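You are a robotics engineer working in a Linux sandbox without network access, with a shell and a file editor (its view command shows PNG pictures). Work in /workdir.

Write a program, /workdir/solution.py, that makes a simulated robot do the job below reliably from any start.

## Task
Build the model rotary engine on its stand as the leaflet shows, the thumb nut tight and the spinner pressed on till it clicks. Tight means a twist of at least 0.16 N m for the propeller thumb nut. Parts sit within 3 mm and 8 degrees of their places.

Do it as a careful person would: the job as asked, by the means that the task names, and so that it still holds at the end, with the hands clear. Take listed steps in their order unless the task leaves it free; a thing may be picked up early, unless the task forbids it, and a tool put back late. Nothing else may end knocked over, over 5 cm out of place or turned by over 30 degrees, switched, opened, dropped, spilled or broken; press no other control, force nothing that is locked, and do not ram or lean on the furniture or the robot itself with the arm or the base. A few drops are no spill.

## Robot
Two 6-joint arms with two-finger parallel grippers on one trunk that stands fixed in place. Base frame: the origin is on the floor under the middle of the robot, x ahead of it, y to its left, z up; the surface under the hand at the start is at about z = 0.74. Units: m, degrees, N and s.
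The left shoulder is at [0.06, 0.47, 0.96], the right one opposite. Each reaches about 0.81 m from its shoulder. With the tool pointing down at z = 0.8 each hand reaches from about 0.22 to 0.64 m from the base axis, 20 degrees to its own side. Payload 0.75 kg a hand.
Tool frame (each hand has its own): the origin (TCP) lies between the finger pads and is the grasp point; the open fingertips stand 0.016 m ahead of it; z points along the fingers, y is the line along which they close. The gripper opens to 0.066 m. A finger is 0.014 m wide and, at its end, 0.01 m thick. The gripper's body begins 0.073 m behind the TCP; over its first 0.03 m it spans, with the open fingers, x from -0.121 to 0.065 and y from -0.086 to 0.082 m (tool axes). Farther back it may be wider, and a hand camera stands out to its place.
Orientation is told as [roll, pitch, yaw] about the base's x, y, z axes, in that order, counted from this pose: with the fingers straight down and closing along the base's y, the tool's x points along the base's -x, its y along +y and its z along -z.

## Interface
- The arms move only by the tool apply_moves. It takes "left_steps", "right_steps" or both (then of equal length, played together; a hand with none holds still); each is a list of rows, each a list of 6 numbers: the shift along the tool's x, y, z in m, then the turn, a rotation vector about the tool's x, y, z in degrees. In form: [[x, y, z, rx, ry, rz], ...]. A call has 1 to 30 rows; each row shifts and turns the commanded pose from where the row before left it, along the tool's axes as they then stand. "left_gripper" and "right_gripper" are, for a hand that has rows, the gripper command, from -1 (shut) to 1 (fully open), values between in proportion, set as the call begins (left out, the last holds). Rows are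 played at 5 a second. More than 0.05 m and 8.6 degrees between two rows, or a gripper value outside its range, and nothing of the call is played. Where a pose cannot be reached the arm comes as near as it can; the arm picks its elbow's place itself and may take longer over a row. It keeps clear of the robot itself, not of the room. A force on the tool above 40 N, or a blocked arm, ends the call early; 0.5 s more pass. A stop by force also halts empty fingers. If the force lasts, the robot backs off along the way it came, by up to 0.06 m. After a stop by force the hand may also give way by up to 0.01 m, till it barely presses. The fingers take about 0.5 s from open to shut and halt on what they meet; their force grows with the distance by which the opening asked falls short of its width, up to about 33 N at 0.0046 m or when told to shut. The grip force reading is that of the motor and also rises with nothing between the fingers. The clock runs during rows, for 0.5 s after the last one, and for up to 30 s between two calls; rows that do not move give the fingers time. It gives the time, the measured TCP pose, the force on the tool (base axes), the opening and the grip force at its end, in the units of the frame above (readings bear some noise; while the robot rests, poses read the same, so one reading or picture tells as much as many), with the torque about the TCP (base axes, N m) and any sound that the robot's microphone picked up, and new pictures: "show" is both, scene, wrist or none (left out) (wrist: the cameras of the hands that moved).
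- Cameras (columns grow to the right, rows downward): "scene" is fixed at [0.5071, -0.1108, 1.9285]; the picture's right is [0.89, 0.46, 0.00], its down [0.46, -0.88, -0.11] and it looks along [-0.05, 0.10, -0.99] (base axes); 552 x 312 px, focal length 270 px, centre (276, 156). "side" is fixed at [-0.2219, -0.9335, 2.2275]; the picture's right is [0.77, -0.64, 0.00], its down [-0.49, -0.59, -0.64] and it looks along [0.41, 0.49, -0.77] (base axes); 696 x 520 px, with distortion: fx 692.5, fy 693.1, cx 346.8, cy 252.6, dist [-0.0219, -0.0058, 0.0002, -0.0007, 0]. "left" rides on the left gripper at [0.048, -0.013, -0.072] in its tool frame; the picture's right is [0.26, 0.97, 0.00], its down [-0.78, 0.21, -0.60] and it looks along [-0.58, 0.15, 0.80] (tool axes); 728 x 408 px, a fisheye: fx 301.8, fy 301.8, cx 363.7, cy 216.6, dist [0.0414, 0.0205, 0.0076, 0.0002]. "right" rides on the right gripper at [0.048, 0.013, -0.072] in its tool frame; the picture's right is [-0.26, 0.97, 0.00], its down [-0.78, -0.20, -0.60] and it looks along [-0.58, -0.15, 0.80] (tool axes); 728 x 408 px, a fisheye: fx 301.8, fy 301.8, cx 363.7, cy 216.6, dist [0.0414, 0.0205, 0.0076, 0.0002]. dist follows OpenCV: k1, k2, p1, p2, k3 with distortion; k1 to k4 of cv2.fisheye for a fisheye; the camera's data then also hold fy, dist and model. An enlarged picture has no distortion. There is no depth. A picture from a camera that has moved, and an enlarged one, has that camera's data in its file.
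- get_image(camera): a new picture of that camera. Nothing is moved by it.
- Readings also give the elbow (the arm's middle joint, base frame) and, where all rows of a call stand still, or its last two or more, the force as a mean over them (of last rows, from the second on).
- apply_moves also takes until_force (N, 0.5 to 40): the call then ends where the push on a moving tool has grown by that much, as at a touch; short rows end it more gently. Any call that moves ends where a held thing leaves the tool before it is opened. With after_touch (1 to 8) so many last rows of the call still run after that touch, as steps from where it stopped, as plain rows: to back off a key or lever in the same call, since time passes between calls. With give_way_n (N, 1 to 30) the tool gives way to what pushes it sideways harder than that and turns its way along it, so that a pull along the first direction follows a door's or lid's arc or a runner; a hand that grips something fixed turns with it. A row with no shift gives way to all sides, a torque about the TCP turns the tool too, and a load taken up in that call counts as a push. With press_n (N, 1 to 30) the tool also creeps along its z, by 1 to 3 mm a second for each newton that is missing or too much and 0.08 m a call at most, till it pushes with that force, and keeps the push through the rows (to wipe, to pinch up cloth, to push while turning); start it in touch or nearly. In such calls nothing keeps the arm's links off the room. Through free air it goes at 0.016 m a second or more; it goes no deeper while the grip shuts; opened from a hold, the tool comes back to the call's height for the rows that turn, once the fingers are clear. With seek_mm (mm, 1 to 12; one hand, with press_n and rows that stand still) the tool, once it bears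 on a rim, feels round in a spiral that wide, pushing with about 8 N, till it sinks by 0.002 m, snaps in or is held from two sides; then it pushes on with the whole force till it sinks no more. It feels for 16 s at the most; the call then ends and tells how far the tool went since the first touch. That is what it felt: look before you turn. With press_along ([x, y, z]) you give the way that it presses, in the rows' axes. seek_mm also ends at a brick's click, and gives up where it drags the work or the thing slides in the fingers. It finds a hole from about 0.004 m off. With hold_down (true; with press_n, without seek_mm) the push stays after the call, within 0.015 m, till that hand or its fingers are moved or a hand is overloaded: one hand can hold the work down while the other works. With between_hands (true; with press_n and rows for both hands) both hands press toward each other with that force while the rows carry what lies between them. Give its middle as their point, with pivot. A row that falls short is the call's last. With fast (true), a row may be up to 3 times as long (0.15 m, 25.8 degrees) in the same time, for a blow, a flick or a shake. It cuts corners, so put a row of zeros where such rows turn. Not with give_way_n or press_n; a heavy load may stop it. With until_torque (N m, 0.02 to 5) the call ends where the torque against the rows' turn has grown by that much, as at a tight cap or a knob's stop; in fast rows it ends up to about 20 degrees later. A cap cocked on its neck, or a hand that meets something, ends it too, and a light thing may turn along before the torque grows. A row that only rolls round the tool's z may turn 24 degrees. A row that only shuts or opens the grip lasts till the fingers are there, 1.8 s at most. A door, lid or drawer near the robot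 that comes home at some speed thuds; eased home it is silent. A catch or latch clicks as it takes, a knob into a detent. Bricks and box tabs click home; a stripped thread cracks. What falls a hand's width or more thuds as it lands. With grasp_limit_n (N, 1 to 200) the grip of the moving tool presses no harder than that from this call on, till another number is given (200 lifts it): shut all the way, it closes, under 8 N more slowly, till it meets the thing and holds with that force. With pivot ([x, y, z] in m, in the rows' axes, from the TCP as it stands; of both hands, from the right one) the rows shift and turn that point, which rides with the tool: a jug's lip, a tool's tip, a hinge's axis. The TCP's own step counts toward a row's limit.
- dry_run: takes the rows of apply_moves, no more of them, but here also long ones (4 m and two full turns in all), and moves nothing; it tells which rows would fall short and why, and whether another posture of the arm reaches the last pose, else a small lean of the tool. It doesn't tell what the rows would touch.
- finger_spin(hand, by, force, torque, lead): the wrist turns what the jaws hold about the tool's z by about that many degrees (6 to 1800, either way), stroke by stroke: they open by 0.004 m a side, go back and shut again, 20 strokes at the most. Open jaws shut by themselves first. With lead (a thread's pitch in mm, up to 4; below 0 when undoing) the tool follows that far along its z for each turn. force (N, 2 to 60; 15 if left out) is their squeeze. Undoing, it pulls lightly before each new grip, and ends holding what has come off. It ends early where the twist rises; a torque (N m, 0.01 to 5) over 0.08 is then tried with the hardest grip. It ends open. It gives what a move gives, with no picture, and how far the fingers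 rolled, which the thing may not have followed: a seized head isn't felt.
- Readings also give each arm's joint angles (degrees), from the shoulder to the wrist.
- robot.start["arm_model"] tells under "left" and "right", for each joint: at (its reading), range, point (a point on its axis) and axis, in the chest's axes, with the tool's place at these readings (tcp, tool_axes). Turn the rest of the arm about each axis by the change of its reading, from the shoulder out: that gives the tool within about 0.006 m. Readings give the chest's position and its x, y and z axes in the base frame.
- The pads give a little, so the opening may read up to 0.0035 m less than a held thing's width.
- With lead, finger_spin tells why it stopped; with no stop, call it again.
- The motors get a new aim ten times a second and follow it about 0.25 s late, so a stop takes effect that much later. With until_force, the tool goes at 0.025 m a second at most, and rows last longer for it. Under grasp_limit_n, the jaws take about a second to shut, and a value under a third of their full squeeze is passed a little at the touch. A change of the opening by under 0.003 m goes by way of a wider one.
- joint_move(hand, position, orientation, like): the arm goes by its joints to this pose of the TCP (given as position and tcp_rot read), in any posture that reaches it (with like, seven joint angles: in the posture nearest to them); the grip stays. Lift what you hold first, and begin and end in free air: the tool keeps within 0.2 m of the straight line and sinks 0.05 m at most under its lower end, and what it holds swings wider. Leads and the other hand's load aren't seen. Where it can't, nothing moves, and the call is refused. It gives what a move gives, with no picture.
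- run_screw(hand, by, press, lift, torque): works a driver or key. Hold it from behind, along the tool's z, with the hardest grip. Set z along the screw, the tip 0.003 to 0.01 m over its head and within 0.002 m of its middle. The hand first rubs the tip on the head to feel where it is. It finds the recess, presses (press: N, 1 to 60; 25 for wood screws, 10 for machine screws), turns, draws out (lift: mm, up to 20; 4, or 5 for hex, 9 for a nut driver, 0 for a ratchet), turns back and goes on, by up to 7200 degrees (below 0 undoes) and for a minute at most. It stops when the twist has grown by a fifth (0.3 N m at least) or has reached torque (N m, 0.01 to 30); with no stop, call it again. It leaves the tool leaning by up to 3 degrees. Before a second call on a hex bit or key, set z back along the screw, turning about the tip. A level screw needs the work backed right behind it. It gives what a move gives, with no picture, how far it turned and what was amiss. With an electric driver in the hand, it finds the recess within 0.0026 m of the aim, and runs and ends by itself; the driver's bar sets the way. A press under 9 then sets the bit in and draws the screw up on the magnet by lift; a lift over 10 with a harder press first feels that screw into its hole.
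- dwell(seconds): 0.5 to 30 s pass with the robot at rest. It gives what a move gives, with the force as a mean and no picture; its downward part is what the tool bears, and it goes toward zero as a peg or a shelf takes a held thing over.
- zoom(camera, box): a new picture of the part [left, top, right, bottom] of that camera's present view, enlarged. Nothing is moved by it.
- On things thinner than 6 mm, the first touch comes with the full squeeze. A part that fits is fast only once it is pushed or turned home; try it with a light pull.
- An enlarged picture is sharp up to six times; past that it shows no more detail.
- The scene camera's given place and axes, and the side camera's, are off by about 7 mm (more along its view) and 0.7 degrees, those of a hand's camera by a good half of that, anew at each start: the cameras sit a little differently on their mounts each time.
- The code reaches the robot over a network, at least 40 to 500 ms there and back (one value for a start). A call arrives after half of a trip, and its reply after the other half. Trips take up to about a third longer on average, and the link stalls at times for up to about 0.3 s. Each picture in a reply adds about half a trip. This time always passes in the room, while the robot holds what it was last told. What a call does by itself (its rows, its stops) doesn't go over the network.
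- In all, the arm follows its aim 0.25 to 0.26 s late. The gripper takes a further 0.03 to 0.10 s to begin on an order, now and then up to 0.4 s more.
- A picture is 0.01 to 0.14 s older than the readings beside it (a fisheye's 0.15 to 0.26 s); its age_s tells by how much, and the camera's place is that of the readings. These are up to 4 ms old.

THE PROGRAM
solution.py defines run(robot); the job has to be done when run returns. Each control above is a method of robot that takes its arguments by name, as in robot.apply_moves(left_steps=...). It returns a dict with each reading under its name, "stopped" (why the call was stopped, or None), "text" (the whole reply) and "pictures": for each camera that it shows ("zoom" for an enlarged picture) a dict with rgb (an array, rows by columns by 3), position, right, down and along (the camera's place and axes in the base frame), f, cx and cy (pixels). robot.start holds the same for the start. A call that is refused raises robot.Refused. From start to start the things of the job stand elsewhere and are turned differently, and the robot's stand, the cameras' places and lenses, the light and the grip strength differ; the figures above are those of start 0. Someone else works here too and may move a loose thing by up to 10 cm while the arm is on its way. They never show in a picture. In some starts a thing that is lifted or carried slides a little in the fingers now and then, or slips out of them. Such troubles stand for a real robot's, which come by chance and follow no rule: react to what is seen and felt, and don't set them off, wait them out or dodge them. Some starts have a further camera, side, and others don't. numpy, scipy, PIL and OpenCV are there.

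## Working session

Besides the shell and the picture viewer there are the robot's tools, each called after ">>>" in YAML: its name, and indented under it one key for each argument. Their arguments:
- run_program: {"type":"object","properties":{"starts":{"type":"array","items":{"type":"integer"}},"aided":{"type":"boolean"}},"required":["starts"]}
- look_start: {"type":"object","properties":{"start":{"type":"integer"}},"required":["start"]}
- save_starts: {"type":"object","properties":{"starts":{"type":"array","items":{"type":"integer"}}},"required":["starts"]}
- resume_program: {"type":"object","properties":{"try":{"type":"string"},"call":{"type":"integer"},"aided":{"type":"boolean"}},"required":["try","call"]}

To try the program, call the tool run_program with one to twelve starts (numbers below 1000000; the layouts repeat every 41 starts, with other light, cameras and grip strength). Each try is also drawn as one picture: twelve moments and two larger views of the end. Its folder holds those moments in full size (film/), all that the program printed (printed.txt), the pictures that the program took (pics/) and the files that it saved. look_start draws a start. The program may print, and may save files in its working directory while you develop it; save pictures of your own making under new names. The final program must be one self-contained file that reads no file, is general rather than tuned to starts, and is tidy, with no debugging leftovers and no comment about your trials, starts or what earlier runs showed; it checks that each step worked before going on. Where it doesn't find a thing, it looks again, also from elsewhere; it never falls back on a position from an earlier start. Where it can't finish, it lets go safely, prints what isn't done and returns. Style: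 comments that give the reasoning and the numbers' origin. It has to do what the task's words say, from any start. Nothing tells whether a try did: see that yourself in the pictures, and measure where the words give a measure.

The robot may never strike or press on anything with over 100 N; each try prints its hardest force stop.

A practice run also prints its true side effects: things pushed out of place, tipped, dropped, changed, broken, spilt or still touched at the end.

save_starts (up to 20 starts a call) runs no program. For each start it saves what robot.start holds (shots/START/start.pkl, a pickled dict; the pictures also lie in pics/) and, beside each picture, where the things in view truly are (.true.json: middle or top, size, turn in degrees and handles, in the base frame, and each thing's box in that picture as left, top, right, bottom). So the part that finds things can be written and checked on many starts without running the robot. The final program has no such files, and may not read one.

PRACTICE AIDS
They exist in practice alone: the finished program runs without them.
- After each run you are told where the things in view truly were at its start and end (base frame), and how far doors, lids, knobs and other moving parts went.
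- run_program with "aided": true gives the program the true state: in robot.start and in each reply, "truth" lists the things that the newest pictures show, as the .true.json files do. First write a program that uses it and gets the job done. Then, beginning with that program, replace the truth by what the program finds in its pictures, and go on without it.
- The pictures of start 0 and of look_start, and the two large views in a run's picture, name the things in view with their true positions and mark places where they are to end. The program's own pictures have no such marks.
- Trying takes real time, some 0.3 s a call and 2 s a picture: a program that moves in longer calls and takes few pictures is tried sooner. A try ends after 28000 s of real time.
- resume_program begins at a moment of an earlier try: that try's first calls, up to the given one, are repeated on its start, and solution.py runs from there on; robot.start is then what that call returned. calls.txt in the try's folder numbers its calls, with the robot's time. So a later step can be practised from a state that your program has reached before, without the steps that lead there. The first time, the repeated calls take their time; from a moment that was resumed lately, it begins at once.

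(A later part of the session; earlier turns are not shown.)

```bash
cd /workdir && cat src/e_parts.py
```

```text
from d_shape import *

# ---------------------------------------------------------------- the kit and the hand
# Sizes are in millimetres, measured on enlarged pictures against the mat's grid.
# A disc's frame lies in the middle of its underside, with x toward one of its holes.

BORE, HOLE, HOLE_CIRCLE = 4.35, 2.32, 14
SHAFT_TOP, THREAD_START, ROD_TOP = 153, 121, 93.5
NINTHS = np.arange(9) * 40 * DEG


def disc(radius, height, holes=False, bevel=0.0, foot=0.5):
    shape = Shape()
    shape.round([0, 0, 0], [0, 0, height - bevel], radius, rims=(foot, 0.5 if bevel else 1), flank=0.7)
    if bevel:
        shape.circle([0, 0, height], radius - bevel, weight=0.7)
    bores(shape, height, holes)
    return shape


def bores(shape, height, holes):
    shape.circle([0, 0, height], BORE, weight=1.5, count=24)
    for angle in NINTHS[::3] if holes else ():
        shape.circle(HOLE_CIRCLE * radial(angle) + Z * height, HOLE, weight=1.5)


def stand_shape():
    shape = Shape()
    shape.round([0, 0, 0], [0, 0, 14], 65, rims=(0.5, 1))
    shape.round([0, 0, 14], [0, 0, 26], 24, rims=(0.3, 0.7))
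    for low, high in ((26, ROD_TOP), (ROD_TOP, THREAD_START), (THREAD_START, SHAFT_TOP - 2)):
        shape.round([0, 0, low], [0, 0, high], 4, rims=(0, 0), flank=1.5)
    shape.round([0, 0, SHAFT_TOP - 2], [0, 0, SHAFT_TOP], 4, 3, rims=(0.5, 1.5), flank=0)
    for foot in HOLE_CIRCLE * radial(NINTHS[::3]):
        shape.round(foot + Z * 26, foot + Z * (ROD_TOP - 2.5), 2, rims=(0, 0), flank=1.5)
        shape.round(foot + Z * (ROD_TOP - 2.5), foot + Z * ROD_TOP, 2, 1, rims=(0, 0.5), flank=0)
    return shape


def ring_shape():
    shape = Shape()
    shape.round([0, 0, 0], [0, 0, 11.4], 25.9, rims=(0.8, 0.5), solid=False)
    shape.circle([0, 0, 12], 25.3, weight=0.5)
    shape.round([0, 0, 0], [0, 0, 12], 16.4, rims=(0.7, 1), flank=0, solid=False)
    for angle in np.arange(0, 360, 30) * DEG:
        piece = np.r_[25.9 * radial(angle + np.arange(3) * 15 * DEG), 17.1 * radial(angle + np.array([0, 30]) * DEG)]
        shape.solid(np.r_[piece, piece + Z * 12])
    return shape


def intake_shape():
    shape = disc(23, 16, holes=True)
    for out in radial(NINTHS):
        shape.round(23 * out + Z * 3.5, 66 * out + Z * 3.5, 2.3, rims=(0, 0), flank=0.3)
        shape.round(66 * out + Z * 3.5, 72.5 * out + Z * 7, 2.3, rims=(0, 0), flank=0)
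        shape.round(73 * out + Z * 7, 74 * out + Z * 13.5, 2.35, rims=(0, 0.6), flank=0)
    return shape


def crankcase_shape():
    """Nine faces, each with a T-slot that is open at the top."""
    shape, half = Shape(), 33 * np.tan(20 * DEG)
    slot = [(33, 4.38), (29, 4.38), (29, 7.2), (24.6, 7.2)]
    for angle in NINTHS:
        R = turn(Z * angle).T
        rim = [(33, half)] + slot + [(x, -y) for x, y in slot[::-1]] + [(33, -half)]
        shape.lines(np.c_[rim, np.full(len(rim), 20)] @ R, spacing=1.0)
        shape.lines(np.array([[33, -half, 0], [33, half, 0]]) @ R, weight=0.3)
        shape.lines(np.array([[33, -4.38, 20], [33, -4.38, 4], [33, 4.38, 4], [33, 4.38, 20]]) @ R, weight=0.5, spacing=1.5)
    corners = 33 / np.cos(20 * DEG) * radial(NINTHS + 20 * DEG)
    shape.solid(np.r_[corners, corners + Z * 20])
    bores(shape, 20, True)
    return shape


def cylinder_shape(barrel=1.0, fins=True):
    """Its frame lies on its axis at the flange's back, with x toward the head and z along the rocker post.

    barrel is the weight of the round edges, which say nothing about how it is rolled.
    """
    shape = Shape()
    shape.block([0, -6.8, -7.9], [3.5, 6.8, 7.9], 1.2)
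    shape.block([3.9, -3.8, -7.8], [8.2, 3.8, 7.8], 0.7)
    shape.block([49.8, -1.5, 6], [53.4, 1.5, 17.7], 1.5)
    shape.round([8.2, 0, 0], [10.4, 0, 0], 9.8, rims=(barrel, barrel), flank=barrel)
    shape.round([10.4, 0, 0], [49.7, 0, 0], 7.8, rims=(0, 0), flank=0.7 * barrel)
    if fins:
        for x in 18 + 2.39 * np.arange(13):
            shape.round([x, 0, 0], [x + 0.85, 0, 0], 10.3, rims=(0.2, 0.2), flank=0.5)
    else:
        shape.round([18, 0, 0], [47.6, 0, 0], 10.2, rims=(0.5 * barrel, 0.3 * barrel), flank=1.5 * barrel)
    shape.round([49.7, 0, 0], [52.7, 0, 0], 9.4, 8.4, rims=(0.4 * barrel, 0.7 * barrel), flank=barrel)
    shape.round([53, 0, 0], [60.5, 0, 0], 1.4, rims=(0, 0), flank=barrel)
    return shape


def cover_shape():
    shape = disc(32.5, 10, holes=True, foot=0.3)
    for out in radial(NINTHS):
        shape.circle(28 * out + Z * 11.2, 1.9, weight=0.25)
    return shape


def push_rod_shape():
    shape = disc(21, 14, holes=True)
    for out in radial(NINTHS):
        shape.round(21 * out + Z * 2, 79.5 * out + Z * 2, 1.1, rims=(0, 0), flank=0.25)
    return shape


def propeller_shape():
    """The blades lie along x and are twisted: their leading edge is the higher one."""
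    shape = disc(17, 14, bevel=0.5)
    sections = [(17, 9.3, 9.0, 3), (28, 8, 8, 4.5), (50, 12.5, 11.7, 5), (78, 15.7, 14.3, 4.5), (104, 14.8, 13.6, 3.5),
                (122, 9.3, 8.5, 2), (130, 3.3, 2.2, 0.5)]
    for R in (np.eye(3), turn(Z * np.pi)):
        leading = np.array([[x, front, 7 + rise] for x, front, _, rise in sections]) @ R
        trailing = np.array([[x, -back, 7 - rise] for x, _, back, rise in sections]) @ R
        shape.lines(np.r_[leading, trailing[::-1]], weight=0.3, spacing=3)
        for i in range(len(sections) - 1):
            corners = np.r_[leading[i:i + 2], trailing[i:i + 2]]
            shape.solid(np.r_[corners - Z * 1.5, corners + Z * 0.1])
    return shape


def nut_shape():
    """A knurled wheel on a narrow collar."""
    shape = Shape()
    shape.round([0, 0, 0], [0, 0, 4.5], 8, rims=(0.2, 0), flank=0.2)
    shape.round([0, 0, 4.5], [0, 0, 13.5], 14.9, rims=(0.7, 1), flank=0.7)
    bores(shape, 13.5, False)
    return shape


class SpinnerShape(Shape):
    """Half an egg on a low drum."""

    FOOT, RADII = Z * 7.5, np.array([11.05, 11.05, 15])

    def __init__(self):
        super().__init__()
        self.round(0 * Z, self.FOOT, self.RADII[0])
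        self.solid([self.FOOT + self.RADII * (radial(way) * np.cos(up) + Z * np.sin(up))
                    for way in np.arange(0, 360, 24) * DEG for up in np.arange(0, 81, 20) * DEG])

    def outline(self, eye):
        """Scaled by its radii the egg is a ball, whose outline is a circle."""
        e, angles = (eye / MM - self.FOOT) / self.RADII, np.arange(60)[:, None] * 6 * DEG
        u, v = square_to(unit(e))
        points = e / (e @ e) + np.sqrt(max(1 - 1 / (e @ e), 0)) * (u * np.cos(angles) + v * np.sin(angles))
        egg = (self.FOOT + points * self.RADII) * MM, unit((v * np.cos(angles) - u * np.sin(angles)) * self.RADII), np.full(60, 0.8)
        return [np.r_[drum, more[points[:, 2] > 0]] for drum, more in zip(super().outline(eye), egg)]


def peg_shape(radius, height):
    shape = Shape()
    shape.round([0, 0, 0], [0, 0, height], radius, rims=(0.5, 0), flank=1)
    shape.round([0, 0, height], [0, 0, height + 0.5], radius, radius - 0.8, rims=(0, 1), flank=0, solid=False)
    if radius > 5:      # a pedestal carries a pin
        shape.round([0, 0, height], [0, 0, height + 7], 3.4, rims=(0, 0), flank=0.5)
    return shape


class Kind:
    """A kind of thing. It looks the same after a turn by 1/fold of a circle; fold 0 means round.

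    radius and height are its hub's, seat the height of its underside in the finished model.
    """

    def __init__(self, name, shape, colour, radius, height, fold=0, seat=None, sketch=None):
        self.name, self.shape, self.sketch, self.colour, self.fold = name, shape, sketch or shape, colour, fold
        self.radius, self.height, self.seat = radius * MM, height * MM, seat and seat * MM
        self.middle = 28 * MM * X if fold == 1 else self.height / 2 * Z
        # The error of a distance judged by apparent size, as a share; of the stand, close views show only the shaft.
        self.blur = 0.15 / {'stand': 4, 'cylinder': 20}.get(name, radius)
        self.cloud = self.sketch.cloud(2.5 * MM if radius < 50 else 3.5 * MM)


STAND = Kind('stand', stand_shape(), 'dark', 65, 14, 3)
RING = Kind('mounting ring', ring_shape(), 'red', 26, 12, 0, 26)
INTAKE = Kind('intake pipe ring', intake_shape(), 'copper', 23, 16, 3, 38)
CRANKCASE = Kind('crankcase', crankcase_shape(), 'steel', 33, 20, 3, 54)
CYLINDER = Kind('cylinder', cylinder_shape(), 'dark', 10.5, 10.5, 1, sketch=cylinder_shape(fins=False))
CYLINDER_ENDS = cylinder_shape(0, fins=False)
COVER = Kind('crankcase cover', cover_shape(), 'steel', 32.5, 10, 3, 74)
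PUSH_RODS = Kind('push rod ring', push_rod_shape(), 'steel', 21, 14, 3, 84)
BOSS = Kind('propeller boss', disc(18.9, 10, bevel=0.5, foot=0.8), 'dark', 19, 10, 0, 98)
PROPELLER = Kind('propeller', propeller_shape(), 'wood', 17, 14, 2, 108)
WASHER = Kind('washer', disc(18, 4, bevel=0.5, foot=0.3), 'steel', 18, 4, 0, 122)
NUT = Kind('thumb nut', nut_shape(), 'bright brass', 15, 13.5, 0, 127)
SPINNER = Kind('spinner', SpinnerShape(), 'steel', 11, 7.5, 0, 143.7)
PEG = Kind('peg', peg_shape(3.5, 8), 'pine', 3.5, 8)
PEDESTAL = Kind('pedestal', peg_shape(9, 9), 'pine', 9, 9)

TIP = np.array([3.3, 0, 16.3]) * MM       # the middle of the fingertips' edge in the tool's frame
TIP_WIDTH = 10.4 * MM
EYE = np.array([48, 0, -72]) * MM         # where a hand's camera rides, but for 13 mm to one side


def finger_shape():
    """The finger on the +y side, when shut: a wedge that widens and thickens toward its root."""
    shape = Shape()
    inner = [[5.2, 0, 0], [17.8, 3.5, -35.6], [29, 7, -78]]
    outer = [[4.7, 2.4, 0], [13, 17, -35.6], [29, 27, -78]]
    for i in (0, 1):
        side = np.array(inner[i:i + 2] + outer[i:i + 2])
        shape.solid(np.r_[side, side * [-1, 1, 1]] + TIP / MM)
    return shape


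def body_shape(side):
    """The rest of the hand: the rail, the motor housing, the fisheye camera and the dummy camera opposite it."""
    shape, y = Shape(), -13 if side == 'left' else 13
    shape.solid([[x * w, s * 78, z] for x in (-1, 1) for s in (-1, 1) for w, z in ((24, -72), (35, -102))])
    for low, high in (([-30, -50, -76], [30, 50, -60]), ([-38, -42, -230], [38, 42, -100]),
                      ([38, y - 14, -103], [65, y + 14, -74]), ([-122, -23, -145], [-61, 23, -94]),
                      ([-70, -23, -135], [-35, 23, -86])):
        shape.block(low, high, 0)
    return shape


FINGER = finger_shape()
BODIES = {side: body_shape(side) for side in ('left', 'right')}


def fingers_shape(opening):
    return Shape().add(FINGER, pose(Y * opening / 2)).add(FINGER, pose(-Y * opening / 2, np.diag([1, -1, 1])))
```

```bash
cd /workdir && cat src/k_build.py
```

```text
from j_hands import *

# ---------------------------------------------------------------- building the engine

SEATED = 1.8 * MM       # well within the 3 mm that are asked for
# A slot leaves 0.4 mm a side and has no chamfer, and a collar that lands on the crankcase tips the cylinder.
# So the flange comes down this many millimetres too far out, and feels its way in with the collar against the face.
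STAND_OFF = 1.1
ZIGZAG = [(-0.6, 0), (-0.6, 1.2), (-0.6, -1.2), (0.3, 0), (-1.1, 0.6), (-0.3, -1.7), (-0.4, 1.7), (-1, -0.5)]       # outward, sideways
Pending = collections.namedtuple('Pending', 'thing on_reference reference rise')


class Builder(Hands):

    def __init__(self, robot):
        super().__init__(robot)
        self.slots = None       # the order in which the crankcase's slots are filled
        self.pending = None     # the part that has been brought to the model, but isn't known to be seated yet

    def on_axis(self, height):
        return apply(self.stand.pose, Z * height * MM)

    def above(self, T):
        """How far the held thing is above a pose."""
        return self.carried().pose[2, 3] - T[2, 3]

    def look_at_grip(self):
        return self.find_grip([self.holder.zoom_on(extent(self.carried(), 10 * MM))])

    # ---- into a slot or onto the shaft

    def line_up(self, at, reference, focus, anchor, within):
        """Holds the thing just above its way in, measuring and correcting till the pictures agree.

        at gives the thing's pose at a height above that, by the model's place as last seen.
        """
        arm, before, unseen = self.holder, None, 0
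        for _ in range(5):
            seen = self.relate(reference, focus, anchor)
            unseen += not seen
            if unseen > 2:
                raise Trouble('the %s and the %s do not show together' % (self.held.kind.name, reference.kind.name))
            if not seen and unseen == 1:      # another look, before the hand goes nearer to what it hasn't seen
                continue
            T = self.tool_for(at(4))
            arm.settle(T, within, 2 * MM, 0.8 * DEG)
            self.check(arm)
            log(' over', gap(at(0), self.carried().pose) / U, seen, level=1)  #dev
            if seen and before is not None and norm(gap(before, T) / np.r_[[1 * MM] * 3, [1.5 * DEG] * 3]) < 1:
                return
            before = T

    def enter(self, at, end, reference, focus, depth, doubt):
        """Lowers the held thing so many millimetres into its way in to an end pose, and makes sure that it went.

        What lands on a rim either holds the hand up or tips between the fingers, which only a picture tells.
        The other hand's camera is unsure along its line of sight, by doubt, so further tries vary the aim that way.
        """
        arm, anchor, kind = self.holder, reference.pose, self.held.kind
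        sight = unit((self.other(arm).camera()[:3, 3] - focus.mean(0)) * [1, 1, 0])
        self.take_bearings(arm)
        for tries, aside in enumerate(np.array([0, 1, -1, 0, 2, -2])[:, None] * doubt * sight):
            def aim(height, outward=STAND_OFF * (kind is CYLINDER), sideways=0.0):
                return shifted(at(height) @ pose(np.array([outward, sideways, 0]) * MM), aside)

            self.line_up(aim, reference, focus, anchor, 0.45 * MM)
            self.guide = at(0)
            if kind is CYLINDER:
                arm.sink(self.tool_for(aim(-1)), 2.4 * MM, 0.7 * MM)
                arm.stir(self.tool_for(aim(-3, 1.4 * STAND_OFF)),
                         [self.tool_for(aim(-3, outward, sideways * (-1) ** tries)) for outward, sideways in ZIGZAG], 4 * MM)
            arm.sink(self.tool_for(aim(-depth, 0)), (0.4 * depth + 0.8) * MM, 0.7 * MM, free=(depth + 1.2) * MM)
            self.check(arm)
            felt = gap(at(0), self.carried().pose) / U  #dev
            self.look_at_grip()
            log(' entry', felt[:3], 'seen', gap(at(0), self.carried().pose) / U)  #dev
            if self.above(at(0)) < -0.55 * depth * MM:
                return
            arm.follow(arm.line(self.tool_for(at(8)), 4 * MM) or [arm.q], still=2)
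            T = self.tool_for(end)
            if arm.solve(T, 0) is None or Space(self.bench, arm, [self.held]).hand(T, opening_for(kind)) < -2 * MM:
                raise Trouble('the %s has shifted too far in the fingers' % kind.name)
        raise Trouble('the %s does not find its way in' % kind.name)

    def slide_down(self, T):
        """Takes the held thing down what guides it to a pose, and rocks it a little where it sticks."""
        arm = self.holder
        for _ in range(3):
            stalls = 0
            while self.above(T) > 0.7 * MM and stalls < 3:
                left = self.above(T)
                # A push that is held back must not turn sideways, or friction wedges the part on its guide.
                push = -Z * (0.5 + min(left / (8 * MM), 1.5) + 1.5 * stalls)
                low = shifted(T, Z * max(left - (2 if stalls else 7) * MM, 0))
                rocks = np.array([[1, 0, 2], [0, 1, -2], [-1, 0, 2], [0, -1, -2]] * bool(stalls) + [[0, 0, 0]]) * 0.8 * DEG * stalls
                arm.follow([arm.toward(self.tool_for(nudged(low, np.r_[0, 0, 0, rock])), arm.q) for rock in rocks.repeat(2, 0)], push=push)
                self.check(arm)
                stalls = stalls + 1 if left - self.above(T) < 0.3 * min(left, 8 * MM) else 0
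                log('   slide', gap(T, self.carried().pose) / U, stalls, level=1)  #dev
            self.look_at_grip()
            log(' down', gap(T, self.carried().pose) / U)  #dev
            if self.above(T) < SEATED:
                return

    def thread(self, goal, depth=8, reference=None):
        """Threads the held disc onto the shaft, or the mounting ring onto the rods. Returns the goal's pose.

        reference is the part that shows where the shaft is, if that is not the stand itself.
        """
        arm, kind, on_stand = self.holder, self.held.kind, inv(self.stand.pose) @ goal.pose
        entry = ROD_TOP if kind is RING else SHAFT_TOP

        def at(height):
            return self.stand.pose @ pose(Z * (entry + height) * MM, on_stand[:3, :3])

        self.go(arm, self.tool_for(at(SHAFT_TOP + 14 - entry)))
        self.pending = Pending(self.held, pose(Z * kind.seat, on_stand[:3, :3]), self.stand, SHAFT_TOP * MM - kind.seat)
        focus = np.array([self.on_axis(entry - drop) for drop in range(0, 32, 2)])
        self.watch(arm, focus, [self.tool_for(at(4)), self.tool_for(goal.pose)], kind.sketch)
        if kind is RING:
            self.guide = at(0)
            arm.follow(arm.line(self.tool_for(at(14)), 8 * MM) or [arm.q], learn=True, still=2)
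        self.enter(at, goal.pose, reference or self.stand, focus, depth, 1 * MM)
        return self.stand.pose @ on_stand

    def bring_disc(self, kind):
        goal = self.fetch(kind, next(iter(self.bench.loose(kind)), None), seats_on_shaft(self.bench, kind))
        T = self.thread(goal)
        self.slide_down(T)
        self.let_go(shifted(T, Z * (kind.seat - T[2, 3])))

    def best_cylinder(self, goal):
        """The loose cylinder that is easiest to bring to a slot, as far as is known."""
        loose, best = self.bench.loose(CYLINDER), None
        for thing in loose:
            move = choose(self.bench, self.arms, thing, [goal], limit=best[0] - 0.3 if best else 8)
            best = (move.cost, thing) if move and move.cost < (best[0] if best else 8) else best
        if best:
            return best[1]
        wanted = choose(self.bench, self.arms, Thing(CYLINDER, pose(Z), None), [goal], picking=False)
        return min(loose, key=lambda thing: norm(thing.middle - (wanted.arm.shoulder if wanted else 0)), default=None)

    def bring_cylinder(self, slot):
        case = self.bench.all(CRANKCASE)[0]
        goal = slot_goal(case, slot)
        self.fetch(CYLINDER, self.best_cylinder(goal), [goal])
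        arm = self.holder

        def at(height):     # the slots are 16 mm deep
            return shifted(slot_pose(case.pose, slot), (16 + height) * MM * Z)

        self.go(arm, self.tool_for(at(12)))
        self.pending = Pending(self.held, slot_pose(np.eye(4), slot), case, 18 * MM)
        flange = apply(at(0), np.array([[x, y, z] for x in (-1, 6) for y in (-7, 0, 7) for z in (-7, 2, 12)]) * MM)
        self.watch(arm, flange, [self.tool_for(at(4)), self.tool_for(at(-16))])
        self.enter(at, at(-16), case, extent(case, 2 * MM), 4, 0.25 * MM)
        self.slide_down(at(-16))
        self.let_go(at(-16))

    # ---- making sure

    def find_placed(self, at_once):
        """Looks for the pending part at its seat or somewhat above, and notes it there if it shows.

        at_once begins with the cameras where they are.
        """
        thing, reference, rise = self.pending.thing, self.pending.reference, self.pending.rise
        seat, fit = self.seat(), Thing(thing.kind, thing.pose, None)
        about = reference.middle if thing.kind is CYLINDER else self.on_axis(SHAFT_TOP - 10)
        points = np.concatenate([extent(Thing(thing.kind, shifted(seat, Z * up), None), 8 * MM) for up in (0, rise)] + [[about + Z * 15 * MM]])
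        for near in (True, False)[not at_once:]:
            views = [arm.zoom_on(points) for arm in self.arms] if near else self.look_round(points)
            for view in views:
                self.align(view, reference, about, [(thing.kind.sketch, seat)])
            others, fits = [self.occluders(view, thing) for view in views], []
            for up in np.arange(0, rise + 3 * MM, 6 * MM) if views else ():
                fit = Thing(thing.kind, shifted(seat, Z * up), None)
                fit.slide_to_fit(views, others, Z[None], 3 * MM)
                fits.append((fit.seen(views, width=0.7 * MM, others=others) + 0.05 * (up == 0), up, fit))
            if fits:
                fit = max(fits)[2]
                for reach in (2 * MM, 1 * MM):
                    fit.spread = spread_of(0.7 * MM, np.array([1.5, 1.5, 2]) * DEG)
                    shares = [fit.measure(view, reach, hiding) for view, hiding in zip(views, others)]
                log(' placed', gap(seat, fit.pose) / U, np.array(shares))  #dev
                for view in views: show('placed', view, fit)  #dev
                height = fit.pose[2, 3] - seat[2, 3]
                # It takes better evidence to grasp a part again than to leave it be.
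                if max(shares) > 0.42 and (height < SEATED or not near or min(shares) > 0.42):
                    thing.pose, thing.placed = fit.pose if height > SEATED else seat, True
                    return

    def seat(self):
        return self.pending.reference.pose @ self.pending.on_reference

    def seat_again(self):
        """Takes hold of a part that has stuck on its way down, and slides it on."""
        thing, seat = self.pending.thing, self.seat()
        goals = [Goal(shifted(seat, Z * slide * MM), slide / 2, 0) for slide in (0, 4, 8, 16, 28)
                 if slide * MM < thing.pose[2, 3] - seat[2, 3] - 1 * MM]
        move = choose(self.bench, self.arms, thing, goals)
        if move is None:
            raise Trouble('the %s has stuck where no hand can take it' % thing.kind.name)
        self.grasp(move.arm, thing, move.grasp)
        self.guide = seat
        self.look_at_grip()
        self.slide_down(move.goal.pose)
        self.let_go(seat)

    def deliver(self, bring, *arguments):
        """Brings a part to the model, unless an earlier try or a slip has left it there. Returns the part."""
        if self.pending:
            self.find_placed(False)
        if not (self.pending and self.pending.thing.placed):
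            self.pending = None
            bring(*arguments)
            self.find_placed(True)
            if not self.pending.thing.placed:
                raise Trouble('the %s is not on the model' % self.pending.thing.kind.name)
        return self.pending.thing

    def fit(self, bring, *arguments):
        """Brings a part to the model and sees to it that it is seated."""
        thing = self.deliver(bring, *arguments)
        for tries in itertools.count():
            if thing.pose[2, 3] - self.seat()[2, 3] < SEATED:
                break
            if tries == 2:
                raise Trouble('the %s does not go down to its seat' % thing.kind.name)
            self.seat_again()
            self.find_placed(False)
        self.pending = None

    def attempt(self, step, *arguments):
        """Does a step, and after a mishap begins it anew."""
        self.bench.setbacks, self.bench.reserved = 0, np.zeros((0, 3))
        for mishaps in itertools.count():
            try:
                if mishaps:
                    self.pending = None if self.holder and not self.slipped() else self.pending
                    self.recover()
                    self.find_stand()
                return step(*arguments)
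            except (Trouble, self.robot.Refused) as trouble:
                log('TROUBLE', trouble)  #dev
                self.bench.setbacks += 1
                if mishaps == 8:
                    raise
```

```bash
cd /workdir && cat src/l_top.py; cat dev3.py; cat dev_solution.py; cat x2.py; cat t40.py t35.py
```

```text
from k_build import *

# ---------------------------------------------------------------- the thumb nut and the spinner

THREAD_TOP, PITCH = 135 * MM, 1.25 * MM     # where the nut meets the thread, and how far a turn takes it
NUT_OPENING = 44 * MM
TIGHT = 0.24            # N m: half as much again as is asked, yet within what the weakest grip can hold
LIGHT_GRIP = 12         # N: slips at about 0.15 N m, so that a quick stroke can't overtighten

Swing = collections.namedtuple('Swing', 'arm grasp yaws')


class Finisher(Builder):
    """The shaft is beyond the reach of an upright hand, so a slanting hand swings round the nut, stroke by stroke."""

    def centred(self, height, yaw=0.0):
        return pose(self.stand.pose[:3, 3] * [1, 1, 0] + Z * height, turn(Z * yaw))

    def best_swing(self):
        """The hand, the grasp and the falling yaws that give the longest strokes, high or low on the thread."""
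        options, yaws = [], np.arange(220, -221, -5) * DEG
        for arm, pitch, flip in itertools.product(self.arms, np.arange(0, 51, 5) * DEG, (0, np.pi)):
            grasp = gripping(np.array([9 * np.sin(pitch), 0, 4 + 5 * np.sin(pitch)]) * MM, turn(-Y * pitch) @ HAND_DOWN @ turn(Z * flip))
            poses = np.array([[self.centred(height, yaw) @ grasp for yaw in yaws] for height in (NUT.seat, SHAFT_TOP * MM)])
            good = np.all(arm.strain(poses) < 3, 0)
            good[1:] &= np.abs(np.diff(arm.rough(poses), axis=1)).max((0, 2)) < 12 * DEG
            space = Space(self.bench, arm, self.bench.all(NUT))
            good[good] = [space.hand(T, NUT_OPENING) > 1.5 * MM for T in poses[0][good]]
            run = max((list(run) for ok, run in itertools.groupby(range(len(yaws)), good.__getitem__) if ok), key=len, default=[])
            spare = max(len(run) - 29, 0) // 2
            options.append(Swing(arm, grasp, yaws[run[spare:len(run) - spare]]))
        best = max(options, key=lambda swing: len(swing.yaws))
        if len(best.yaws) < 6:
            raise Trouble('no hand can turn the thumb nut')
        return best

    def height_of(self, thing, arm, low, high):
        """How high a part sits on the shaft, by one hand's camera; None if it doesn't show."""
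        view = arm.zoom_on(np.concatenate([extent(Thing(thing.kind, self.centred(height), None), 10 * MM) for height in (low, high)]))
        hiding = self.occluders(view, thing)
        fit = Thing(thing.kind, self.centred((low + high) / 2), None)
        across = unit(np.cross(Z, view.pose[:3, 3] - fit.middle))
        fit.slide_to_fit([view], [hiding], np.array([Z, across]), max((high - low) / 2, 4 * MM))
        fit.spread = spread_of(0.5 * MM, 0.5 * DEG)
        share = fit.measure(view, 1 * MM, hiding)
        log('  height', thing.kind.name, (fit.pose[:3, 3] - self.stand.pose[:3, 3]) / MM, '%.2f' % share, level=1); show('h', view, fit)  #dev
        return fit.pose[2, 3] if share > 0.45 else None

    def bring_nut(self):
        goals = [Goal(self.centred(THREAD_TOP, yaw), 0, 30 * MM) for yaw in np.arange(0, 360, 10) * DEG]
        T = self.thread(self.fetch(NUT, next(iter(self.bench.loose(NUT)), None), goals), 6)
        self.slide_down(T)
        self.let_go(T)

    def stroke(self, nut, swing, yaws, grip, torque, most=np.inf):
        """Takes hold of the nut and turns it through some yaws, or till the twist has grown by a torque.

        With most, it goes a few degrees at a time, and also ends where the twist reads more than that.
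        Returns the angle turned, and the twist last read, which counts as infinite if it stopped the turn.
        """
        arm, start = swing.arm, self.centred(nut.pose[2, 3], yaws[0]) @ swing.grasp

        def path(angles, lift=0.0):
            return [arm.toward(T, arm.rough(T)) for T in (self.centred(nut.pose[2, 3] + lift, yaw) @ swing.grasp for yaw in angles)]

        def yaw_now():
            return np.mean(swing.yaws) + wrap(heading(arm.tool() @ inv(swing.grasp)) - np.mean(swing.yaws))

        arm.follow(path(np.linspace(yaw_now(), yaws[0], int(abs(yaws[0] - yaw_now()) / (8 * DEG)) + 2)[1:], 4 * MM), still=1)
        if not arm.settle(start, 1.2 * MM, 1.5 * MM, 2 * DEG):
            arm.jump(arm.aim)       # a stop may have left the commanded pose elsewhere than it is reckoned
            arm.settle(start, 1.2 * MM, 1.5 * MM, 2 * DEG)
        self.check(arm)
        before = gap(self.centred(nut.pose[2, 3], yaws[0]), arm.tool() @ inv(swing.grasp)) / U  #dev
        arm.send([], opening=0, still=4, grasp_limit_n=grip)
        width, tw = arm.opening, []  #dev
        rows = 4 if most < np.inf else len(yaws)
        for first in range(1, len(yaws), rows) if arm.opening > 2 * NUT.radius - 4.5 * MM else ():
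            # Till the thread has caught, the nut needs a little push.
            arm.follow(path(yaws[first:first + rows]), push=-Z * (0.5 + self.bench.setbacks) * (nut.pose[2, 3] > THREAD_TOP - PITCH),
                       until_torque=torque)
            tw.append(arm.twist)  #dev
            if arm.stopped or arm.twist > most:
                break
        turned, twist = yaws[0] - yaw_now(), np.inf if 'torque' in (arm.stopped or '') else arm.twist
        log(' stroke %.0f' % (turned / DEG), twist, tw, 'op %.1f %.1f' % (width / MM, arm.opening / MM), before[:3], gap(self.centred(nut.pose[2, 3], yaw_now()), arm.tool() @ inv(swing.grasp))[:3] / MM, 'h %.2f' % (nut.pose[2, 3] / MM))  #dev
        held = arm.opening > 2 * NUT.radius - 5 * MM and (twist == np.inf or not arm.stopped)
        arm.follow([arm.q], opening=NUT_OPENING, still=2, grasp_limit_n=200)
        if not held:
            raise Trouble('the fingers lose the thumb nut')
        return turned, twist

    def follow_nut(self, nut, arm):
        """Measures the nut's height with the watching camera, and its place with the working hand's."""
        height = self.height_of(nut, self.other(arm), nut.pose[2, 3] - 5 * MM, nut.pose[2, 3] + 3 * MM)
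        nut.pose = self.centred(height or nut.pose[2, 3])
        self.find_model(nut, [arm.zoom_on(extent(nut, 12 * MM))], nut.middle, nut.pose, 5 * MM)
        return height

    def fit_nut(self):
        nut = self.deliver(self.bring_nut)
        swing = self.best_swing()
        arm, yaws = swing.arm, swing.yaws
        log('swing', arm.side, swing.grasp[:3, 2], yaws[[0, -1]] / DEG)  #dev
        poses = [self.centred(nut.pose[2, 3], yaw) @ swing.grasp for yaw in np.linspace(yaws[0], yaws[-1], 7)]
        self.go(arm, shifted(poses[0], 30 * MM * way_out(poses[0])), NUT_OPENING)
        self.watch(arm, extent(nut, 1 * MM), poses[::-1])
        self.take_bearings(arm)
        self.follow_nut(nut, arm)
        # Quick, light strokes till the nut is within a turn of its seat.
        free, turned, start = [], 0, nut.pose[2, 3]
        while nut.pose[2, 3] > NUT.seat + PITCH:
            angle, twist = self.stroke(nut, swing, np.linspace(yaws[0], yaws[-1], int((yaws[0] - yaws[-1]) / (7 * DEG)) + 2), LIGHT_GRIP, 0.1)
            nut.pose, turned = shifted(nut.pose, -Z * PITCH * angle / (2 * np.pi)), turned + max(angle, 30 * DEG)
            free += [twist] * int(0 < twist < 0.2)
            self.follow_nut(nut, arm)
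            if start - nut.pose[2, 3] < PITCH * (turned / (4 * np.pi) - 1):
                raise Trouble('the thumb nut does not run down the thread')
        # Slow, firm strokes till two in a row are stopped by the twist; the second must hardly turn.
        firm, stops = yaws[max(len(yaws) // 2 - 5, 0)] - np.arange(0, min(51 * DEG, yaws[0] - yaws[-1]), 2 * DEG), 0
        most = np.median(free + [0.11]) + TIGHT - 0.03      # the joints' friction shows in the reading of a free turn as well
        for _ in range(24):
            angle, twist = self.stroke(nut, swing, firm, 200, TIGHT, most)
            stops = stops + 1 if twist > most else 0
            self.follow_nut(nut, arm)
            if stops > 1 and angle < 25 * DEG and nut.pose[2, 3] < NUT.seat + SEATED:
                break
        else:
            raise Trouble('the thumb nut does not get tight')
        self.probe(nut, swing, firm)  #dev
        self.shift(arm, 35 * MM * way_out(arm.tool()))
        self.pending = None

    def probe(self, *_): pass  #dev

    def clicked(self):
        """The spinner snaps as it goes home, and pops if it comes off again."""
        return [sound for sound in self.sounds if sound in ('snap', 'click', 'pop')][-1:] in (['snap'], ['click'])

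    def press_spinner(self, T):
        """Presses the held spinner on, gently at first, and opens the fingers before they can draw it off again."""
        arm = self.holder
        for force in (1, 2, 3, 4, 6, 8, 11):
            if self.clicked():
                break
            arm.follow([arm.toward(self.tool_for(shifted(T, Z * max(self.above(T) - 2 * MM, 0))), arm.q)], push=-force * Z, still=2)
            log(' press', force, gap(T, self.carried().pose) / U)  #dev
            self.check(arm)
        arm.send([], opening=opening_for(SPINNER), still=3)
        self.let_go(T)

    def bring_spinner(self):
        goals = [Goal(self.centred(SPINNER.seat, yaw), 0, 24 * MM) for yaw in np.arange(0, 360, 10) * DEG]
        goal = self.fetch(SPINNER, next(iter(self.bench.loose(SPINNER)), None), goals)
        self.sounds.clear()
        self.press_spinner(self.thread(goal, 4, self.bench.all(NUT)[0]))

    def fit_spinner(self):
        spinner = self.deliver(self.bring_spinner)
        if not self.clicked():
            move = choose(self.bench, self.arms, spinner, [Goal(self.seat(), 0, 0)])
            if move is None:
                raise Trouble('no hand can press the spinner on')
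            self.grasp(move.arm, spinner, move.grasp)
            self.guide = shifted(self.seat(), Z * (SHAFT_TOP * MM - SPINNER.seat))
            self.press_spinner(self.seat())
            self.find_placed(False)
        if not self.clicked() or spinner.pose[2, 3] > SPINNER.seat + 3 * MM:
            raise Trouble('the spinner does not click on')
        self.pending = None

    # ---- the whole job

    def fit_cylinder(self, number):
        self.slots = self.slots or slot_order(self.bench, self.arms, self.bench.all(CRANKCASE)[0])
        self.fit(self.bring_cylinder, self.slots[number])

    def steps(self):
        """The leaflet's steps in their order, by name."""
        def discs(*kinds):
            return {kind.name: functools.partial(self.fit, self.bring_disc, kind) for kind in kinds}

        return {'room round the stand': self.clear_site, **discs(RING, INTAKE, CRANKCASE),
                **{'cylinder %d' % (n + 1): functools.partial(self.fit_cylinder, n) for n in range(9)},
                **discs(COVER, PUSH_RODS, BOSS, PROPELLER, WASHER), NUT.name: self.fit_nut, SPINNER.name: self.fit_spinner}

    def stand_back(self):
        """Ends with both hands empty and away from the model, whatever went before."""
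        for step in ([self.recover] * 2 + [self.lay_down_here] if self.holder else []) + [self.park]:
            try:
                step()
            except (Trouble, self.robot.Refused) as trouble:
                print('While standing back:', trouble)

    def lay_down_here(self):
        """The last resort for a held thing: it is lowered till it touches something, and let go."""
        if self.holder:
            self.holder.sink(shifted(self.holder.tool(), -Z * self.carried().cloud()[:, 2].min()))
            self.let_go(self.carried().pose)

    def park(self):
        for arm in sorted(self.arms, key=lambda arm: -arm.tool()[2, 3]) if self.bench else ():
            self.travel(arm, arm.solve(self.parking(arm)))


def run(robot):
    job = Finisher(robot)
    left = job.steps()
    try:
        job.survey_twice()
        save(job, 'survey')  #dev
        for name, step in list(left.items()):
            log('STEP', name)  #dev
            job.attempt(step)
            del left[name]
            save(job, name.replace(' ', '_'))  #dev
        print('The engine is built.')
    except (Trouble, robot.Refused) as trouble:
        print('Stopped, because %s. Not done: %s.' % (trouble, ', '.join(left)))
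    finally:
        job.stand_back()
"""dev harness: logging, overlays, checkpoints"""
import sys,os,pickle,time,traceback,glob; sys.path.insert(0,'/workdir/src'); sys.path.insert(0,'/workdir')
from dev2 import *
import a_geom
exec('from %s import *'%sorted(glob.glob('/workdir/src/?_*.py'))[-1].split('/')[-1][:-3])
KINDS={k.name:k for k in KIT}
def _kind(n): return KINDS[n]
Kind.__reduce__=lambda self:(_kind,(self.name,))
T0=time.time(); LIMIT=[125*60]
class TimeUp(Exception): pass
class Proxy:
    def __init__(s,r,n=0): s._r=r; s.n=n; s.Refused=r.Refused; s.start=r.start; s.clock=0; s.last=None
    def __getattr__(s,k):
        f=getattr(s._r,k)
        def g(**a):
            if time.time()-T0>LIMIT[0]: raise TimeUp()
            s.n+=1; o=f(**a); s.clock=o.get('clock',s.clock); s.last=o
            if k in('apply_moves','joint_move','dwell','finger_spin'):
                snd=[l for l in o['text'].split('\n') if 'sound' in l.lower() or 'heard' in l.lower()]
                if snd or o.get('stopped'): _log('    !!',snd,o.get('stopped') or '')
            return o
        return g
ST={}
def _log(*a,level=0):
    r=ST.get('robot'); P('%d|%d|%d'%(level,r.n if r else 0,r.clock if r else 0),*a)
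def _show(tag,v,*things):
    d=View.__new__(View); d.__dict__.update({k:x for k,x in v.__dict__.items() if k not in('fingers','blind')})
    keep(d,tag,things=[(t.kind.name,t.pose.copy()) for t in things],call=ST['robot'].n); _log('  pic',len(LOG)-1,tag,level=2)
def save(job,name):
    r=job.robot; job.robot=None
    for a in job.arms: a.robot=None
    pickle.dump((job,r.n),open('ck_%s.pkl'%name,'wb')); job.robot=r
    for a in job.arms: a.robot=r
    _log('== checkpoint',name,r.n,'cpu %.0f'%time.process_time(),'rss',__import__('resource').getrusage(0).ru_maxrss//1024)
def begin(robot,cls,ck=None):
    HOOKS['log']=_log; HOOKS['show']=_show
    if ck:
        job,n=pickle.load(open(ck,'rb')); job.__class__=cls; r=Proxy(robot,n); job.robot=r
        for a in job.arms: a.robot=r
    else: r=Proxy(robot); job=cls(r)
    ST['robot']=r; return job
def guarded(f):
    def run(robot):
        try: f(robot)
        except Exception: _log(traceback.format_exc()); print(traceback.format_exc()[-300:])
    return run
import sys; sys.path.insert(0,'/workdir')
from dev3 import *
import l_top, dev3
l_top.save=save
@guarded
def run(robot):
    HOOKS['log']=dev3._log; HOOKS['show']=dev3._show; l_top.print=lambda *a:(dev3._log(*a),print(*a))
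    ST['robot']=Proxy(robot); l_top.run(ST['robot'])
import sys; sys.path.insert(0,'/workdir')
from dev3 import *
@guarded
def run(robot):
    job=begin(robot,Finisher); D=[]
    for arm in job.arms: arm.jump(arm.solve(job.parking(arm)))
    for arm in job.arms:
        s=np.sign(arm.shoulder[1])
        for k,(p,pitch) in enumerate([([0.54,0.04*s,0.2],35),([0.42,0.25*s,0.2],0)][:2 if s>0 else 1]):
            T=hand_down(p,np.arctan2(p[1]-arm.shoulder[1],p[0]-arm.shoulder[0]),pitch*DEG)
            arm.follow(arm.line(shifted(T,Z*0.03)),learn=True,still=2); arm.follow(arm.line(T,0.01),learn=True,still=2)
            for dz in [-1.5]*5+[4]*4+[2.5]*7+[-4]*4+[-2]*12+[0]*2:
                C=shifted(arm.command,Z*dz*MM); arm.aim=arm._solve(arm.chain,C,arm.aim); arm.send([C])
                m,h=arm.play_of(arm.q)
                D.append((arm.side,k,dz,arm.aim.copy(),arm.q.copy(),m-arm.slack,h,arm.slack.copy(),arm.tool()[:3,3],job.robot.last[arm.side+'_wrist_force']))
        arm.follow(arm.line(job.parking(arm)))
    pickle.dump(D,open('D.pkl','wb'))
from t35 import *
job=ck('034*537','propeller'); b=job.bench; t=b.loose(WASHER)[0]
print([(x.kind.name,np.round(x.pose[:3,3]/MM),round(heading(x.pose)/DEG)) for x in b.things if x.placed and x.kind is not CYLINDER])
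og,g,c=grasps_of(WASHER)
for arm in job.arms:
    sp=Space(b,arm,[t]); out=[]
    for goal in seats_on_shaft(b,WASHER)[:2]:
        P=goal.pose@g; Q=P.copy(); Q[:,2,3]+=goal.rise; st=c+arm.strain(P)+arm.strain(Q)+crossing(arm,P)
        for i in np.nonzero(st<30)[0]: out.append((sp.approach(P[i],opening_for(WASHER),0*Z,goal.rise)/MM,st[i],goal.pose[2,3]/MM,np.round(P[i][:3,2],2),np.round(apply(g[i],TIP)/MM,1)))
    print(arm.side,len(out))
    for o in sorted(out,key=lambda o:-o[0])[:6]: print('  %.1f %.1f %.0f'%o[:3],*o[3:])
from dev3 import *
HOOKS['log']=lambda *a,**k:None
def ck(run,name): return pickle.load(open(glob.glob('runs/'+run)[0]+'/ck_%s.pkl'%name,'rb'))[0]
def desc(m): return m and '%.1f %s z %s at %s roll %.0f'%(m.cost,m.arm.side,np.round(m.grasp[:3,2],2),np.round(m.goal.pose[:3,3]/MM),roll_of(m.goal.pose)/DEG)
if __name__=='__main__':
  for s in (492,493,494,496,497,503,506,509,511,514,531):
    job=ck('033*%d'%s,'survey'); b=job.bench; t0=time.time()
    o=[t for t in b.loose() if t.kind not in (RING,INTAKE)]
    a=[t for t in o if b.overshadowed(t.cloud())]; c=[t for t in o if t not in a and shut_in(b,job.arms,t)]
    print(s,len(a),[(t.kind.name[:12],*np.round((t.middle-b.stand.middle)[:2]/MM).astype(int).tolist()) for t in c],'%.1fs'%(time.time()-t0),flush=True)
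    for t in a+c:
        t0=time.time(); m=choose(b,job.arms,t,spots(b,t)); print('    ',t.kind.name,np.round(t.middle/MM),desc(m),m and shut_in(b,job.arms,Thing(t.kind,m.goal.pose,None)),'%.1fs'%(time.time()-t0))
  job=ck('033*506','cylinder_3'); b=job.bench
  for t in b.loose(CYLINDER):
    t0=time.time(); print(np.round(t.middle/MM),desc(choose(b,job.arms,t,[slot_goal(b.all(CRANKCASE)[0],job.slots[3])])),'%.1fs'%(time.time()-t0))
```

```bash
cd /workdir && cat t42.py; python3 t42.py 2>&1 | grep -v '^crank' | cut -c1-230 | tail -70
```

```text
import glob,re,sys,numpy as np
for kind,nxt in (('crankcase cover','push'),('crankcase','cylinder 1')):
  print('=====',kind)
  for d in sorted(glob.glob('runs/03[0-4]_start*')):
    try: L=open(d+'/log.txt').read().split('\n')
    except: continue
    on=False; out=[]
    for l in L:
        if re.search(r'STEP %s$'%kind,l): on=True
        elif 'STEP' in l: on=False
        if not on: continue
        m=re.match(r'\d\|(\d+)\|(\d+) +(.*)',l)
        if not m: continue
        t=int(m[2]); s=m[3]; n=[float(x) for x in re.findall(r'-?\d+\.?\d*',s)]
        if s.startswith('choose'): pitch=np.degrees(np.arccos(min(1,-n[3]))); name=s.split(' cost')[0]
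        if s.startswith('shut'): t0=t; out.append('\n    %s p%.0f %.1f %.0fN:'%(name[7:12],pitch,n[0],n[1]))
        if s.startswith('grip') and out and 'opening' in s:
            tip=n[-3:]; x=' %ds %.1f(%.1f,z%.1f)'%(t-t0,n[-4],np.hypot(*tip[:2]),tip[2])
            if out[-1].startswith('\n') or abs(n[-4]-last)>0.15: out.append(x)
            last=n[-4]
        if 'slipped' in s: out.append(' SLIP %ds'%(t-t0))
    if out: print(d[5:8],d[-3:],''.join(o for o in out).replace('\n    ','',1))
===== crankcase cover
030 412 prope p0 32.9 29N: 2s 32.9(1.0,z1.3) SLIP 13s
    crank p30 64.1 29N: 7s 64.2(7.2,z1.6) 25s 64.0(7.4,z1.6) 46s 64.2(7.4,z1.6) 53s 63.7(8.4,z1.5)
030 423 crank p40 60.2 24N: 2s 60.2(18.0,z1.1) 30s 59.9(18.4,z1.4) 46s 59.0(20.6,z2.1) 68s 59.4(22.7,z2.9)
030 427 crank p35 0.3 26N: SLIP 0s
    crank p40 0.1 26N: SLIP 0s
030 449 prope p0 33.2 32N: 3s 33.2(1.0,z1.0)
    crank p30 64.7 32N: 2s 64.7(5.9,z1.6)
033 493 crank p35 63.7 33N: 2s 63.7(7.7,z2.1) SLIP 8s
    crank p30 63.5 33N: 3s 63.5(8.6,z1.6)
033 494 prope p0 32.6 33N: 5s 32.6(0.5,z1.2)
    crank p24 63.8 34N: 4s 63.8(8.8,z2.3) 45s 63.5(8.3,z1.1)
033 497 prope p0 32.8 30N: 4s 33.0(0.2,z5.7)
    crank p30 60.7 31N: 3s 60.7(17.5,z2.1) 86s 60.4(17.9,z2.6)
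033 503 crank p0 64.9 24N: 3s 64.9(7.5,z0.5)
    crank p11 64.9 24N: 2s 64.8(7.5,z0.9)
033 509 crank p30 63.7 33N: 2s 63.7(8.7,z1.7) 43s 63.5(8.9,z1.7)
033 514 crank p30 64.1 23N: 4s 64.1(7.2,z2.3)
033 531 prope p0 32.7 33N: 5s 32.7(0.2,z2.7)
    crank p30 60.7 33N: 4s 60.7(17.6,z2.4) 57s 60.5(17.7,z2.4) 67s 59.5(20.4,z0.4)
034 533 crank p30 64.3 33N: 7s 64.3(7.3,z1.6)
034 537 crank p24 64.3 32N: 3s 64.3(7.3,z1.1)
034 540 crank p45 0.0 16N: SLIP 0s
    crank p30 0.1 16N: SLIP 0s
    crank p30 64.0 23N: 3s 64.0(8.3,z1.7) SLIP 7s
    crank p35 0.0 18N: SLIP 0s
    crank p30 63.9 23N: 5s 63.4(9.3,z1.5) SLIP 9s
034 545 crank p20 64.8 30N: 4s 64.8(5.9,z1.3)
034 547 crank p30 60.8 32N: 3s 60.6(17.0,z1.6) 50s 60.3(17.7,z1.9)
034 552 crank p11 64.5 31N: 7s 64.5(7.0,z0.4)
034 554 crank p40 0.2 25N: SLIP 0s
    crank p30 61.1 32N: 7s 61.1(15.4,z1.9) 63s 60.8(16.0,z0.9)
034 563 crank p20 64.4 24N: 3s 64.4(7.3,z1.9) SLIP 8s
    crank p24 64.8 26N: SLIP 3s
    crank p24 64.5 26N: 3s 64.5(7.5,z1.5) 31s 61.1(15.4,z1.2)
===== crankcase
030 410 crank p30 62.6 33N: 3s 62.6(12.1,z4.3)
030 411 crank p30 62.5 30N: 4s 62.5(13.3,z2.7)
030 412 crank p30 62.6 29N: 3s 62.6(14.0,z1.8)
030 415 crank p30 62.9 30N: 7s 62.9(11.0,z7.8) 54s 62.3(11.0,z7.8)
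030 423 crank p40 62.6 24N: 3s 62.6(12.2,z4.2)
030 427 crank p30 63.0 33N: 2s 63.0(14.0,z1.1) 31s 62.4(13.9,z1.3)
030 432 crank p30 62.8 33N: 3s 62.8(12.0,z3.3)
030 449 crank p30 62.5 32N: 5s 62.5(15.4,z1.5)
033 492 crank p30 62.7 20N: 5s 62.7(12.6,z4.0)
033 493 crank p30 62.5 33N: 4s 62.5(12.8,z2.1) 30s 62.7(12.9,z2.1)
033 494 crank p30 62.5 33N: 3s 62.5(11.9,z7.1)
033 496 crank p50 62.4 24N: 3s 62.4(11.7,z4.7)
033 497 crank p30 62.8 31N: 8s 62.8(12.8,z1.6)
033 503 crank p30 62.4 24N: 5s 62.4(13.1,z11.2)
033 506 crank p30 62.9 25N: 4s 62.9(14.3,z2.0)
033 509 crank p30 62.3 33N: 3s 62.3(12.7,z2.3)
033 514 crank p30 62.5 22N: 3s 62.5(14.2,z1.6)
033 531 crank p30 62.6 33N: 3s 62.6(16.9,z1.6) 59s 62.4(16.8,z1.6) 87s 62.3(17.5,z0.8)
034 533 crank p30 62.5 33N: 3s 62.5(11.4,z3.6)
034 537 crank p50 62.6 32N: 2s 62.6(12.4,z3.3)
034 540 crank p30 62.5 23N: 3s 62.5(13.0,z5.2)
034 545 crank p50 62.6 34N: 3s 62.6(11.2,z9.3)
034 547 crank p30 62.4 33N: 6s 62.4(11.7,z3.3)
034 552 crank p24 62.4 34N: 2s 62.4(12.8,z3.7)
034 554 crank p30 62.6 32N: 4s 62.6(12.2,z4.3)
034 563 crank p30 62.7 26N: 8s 62.7(12.1,z1.5) 44s 63.0(12.1,z1.6)
```

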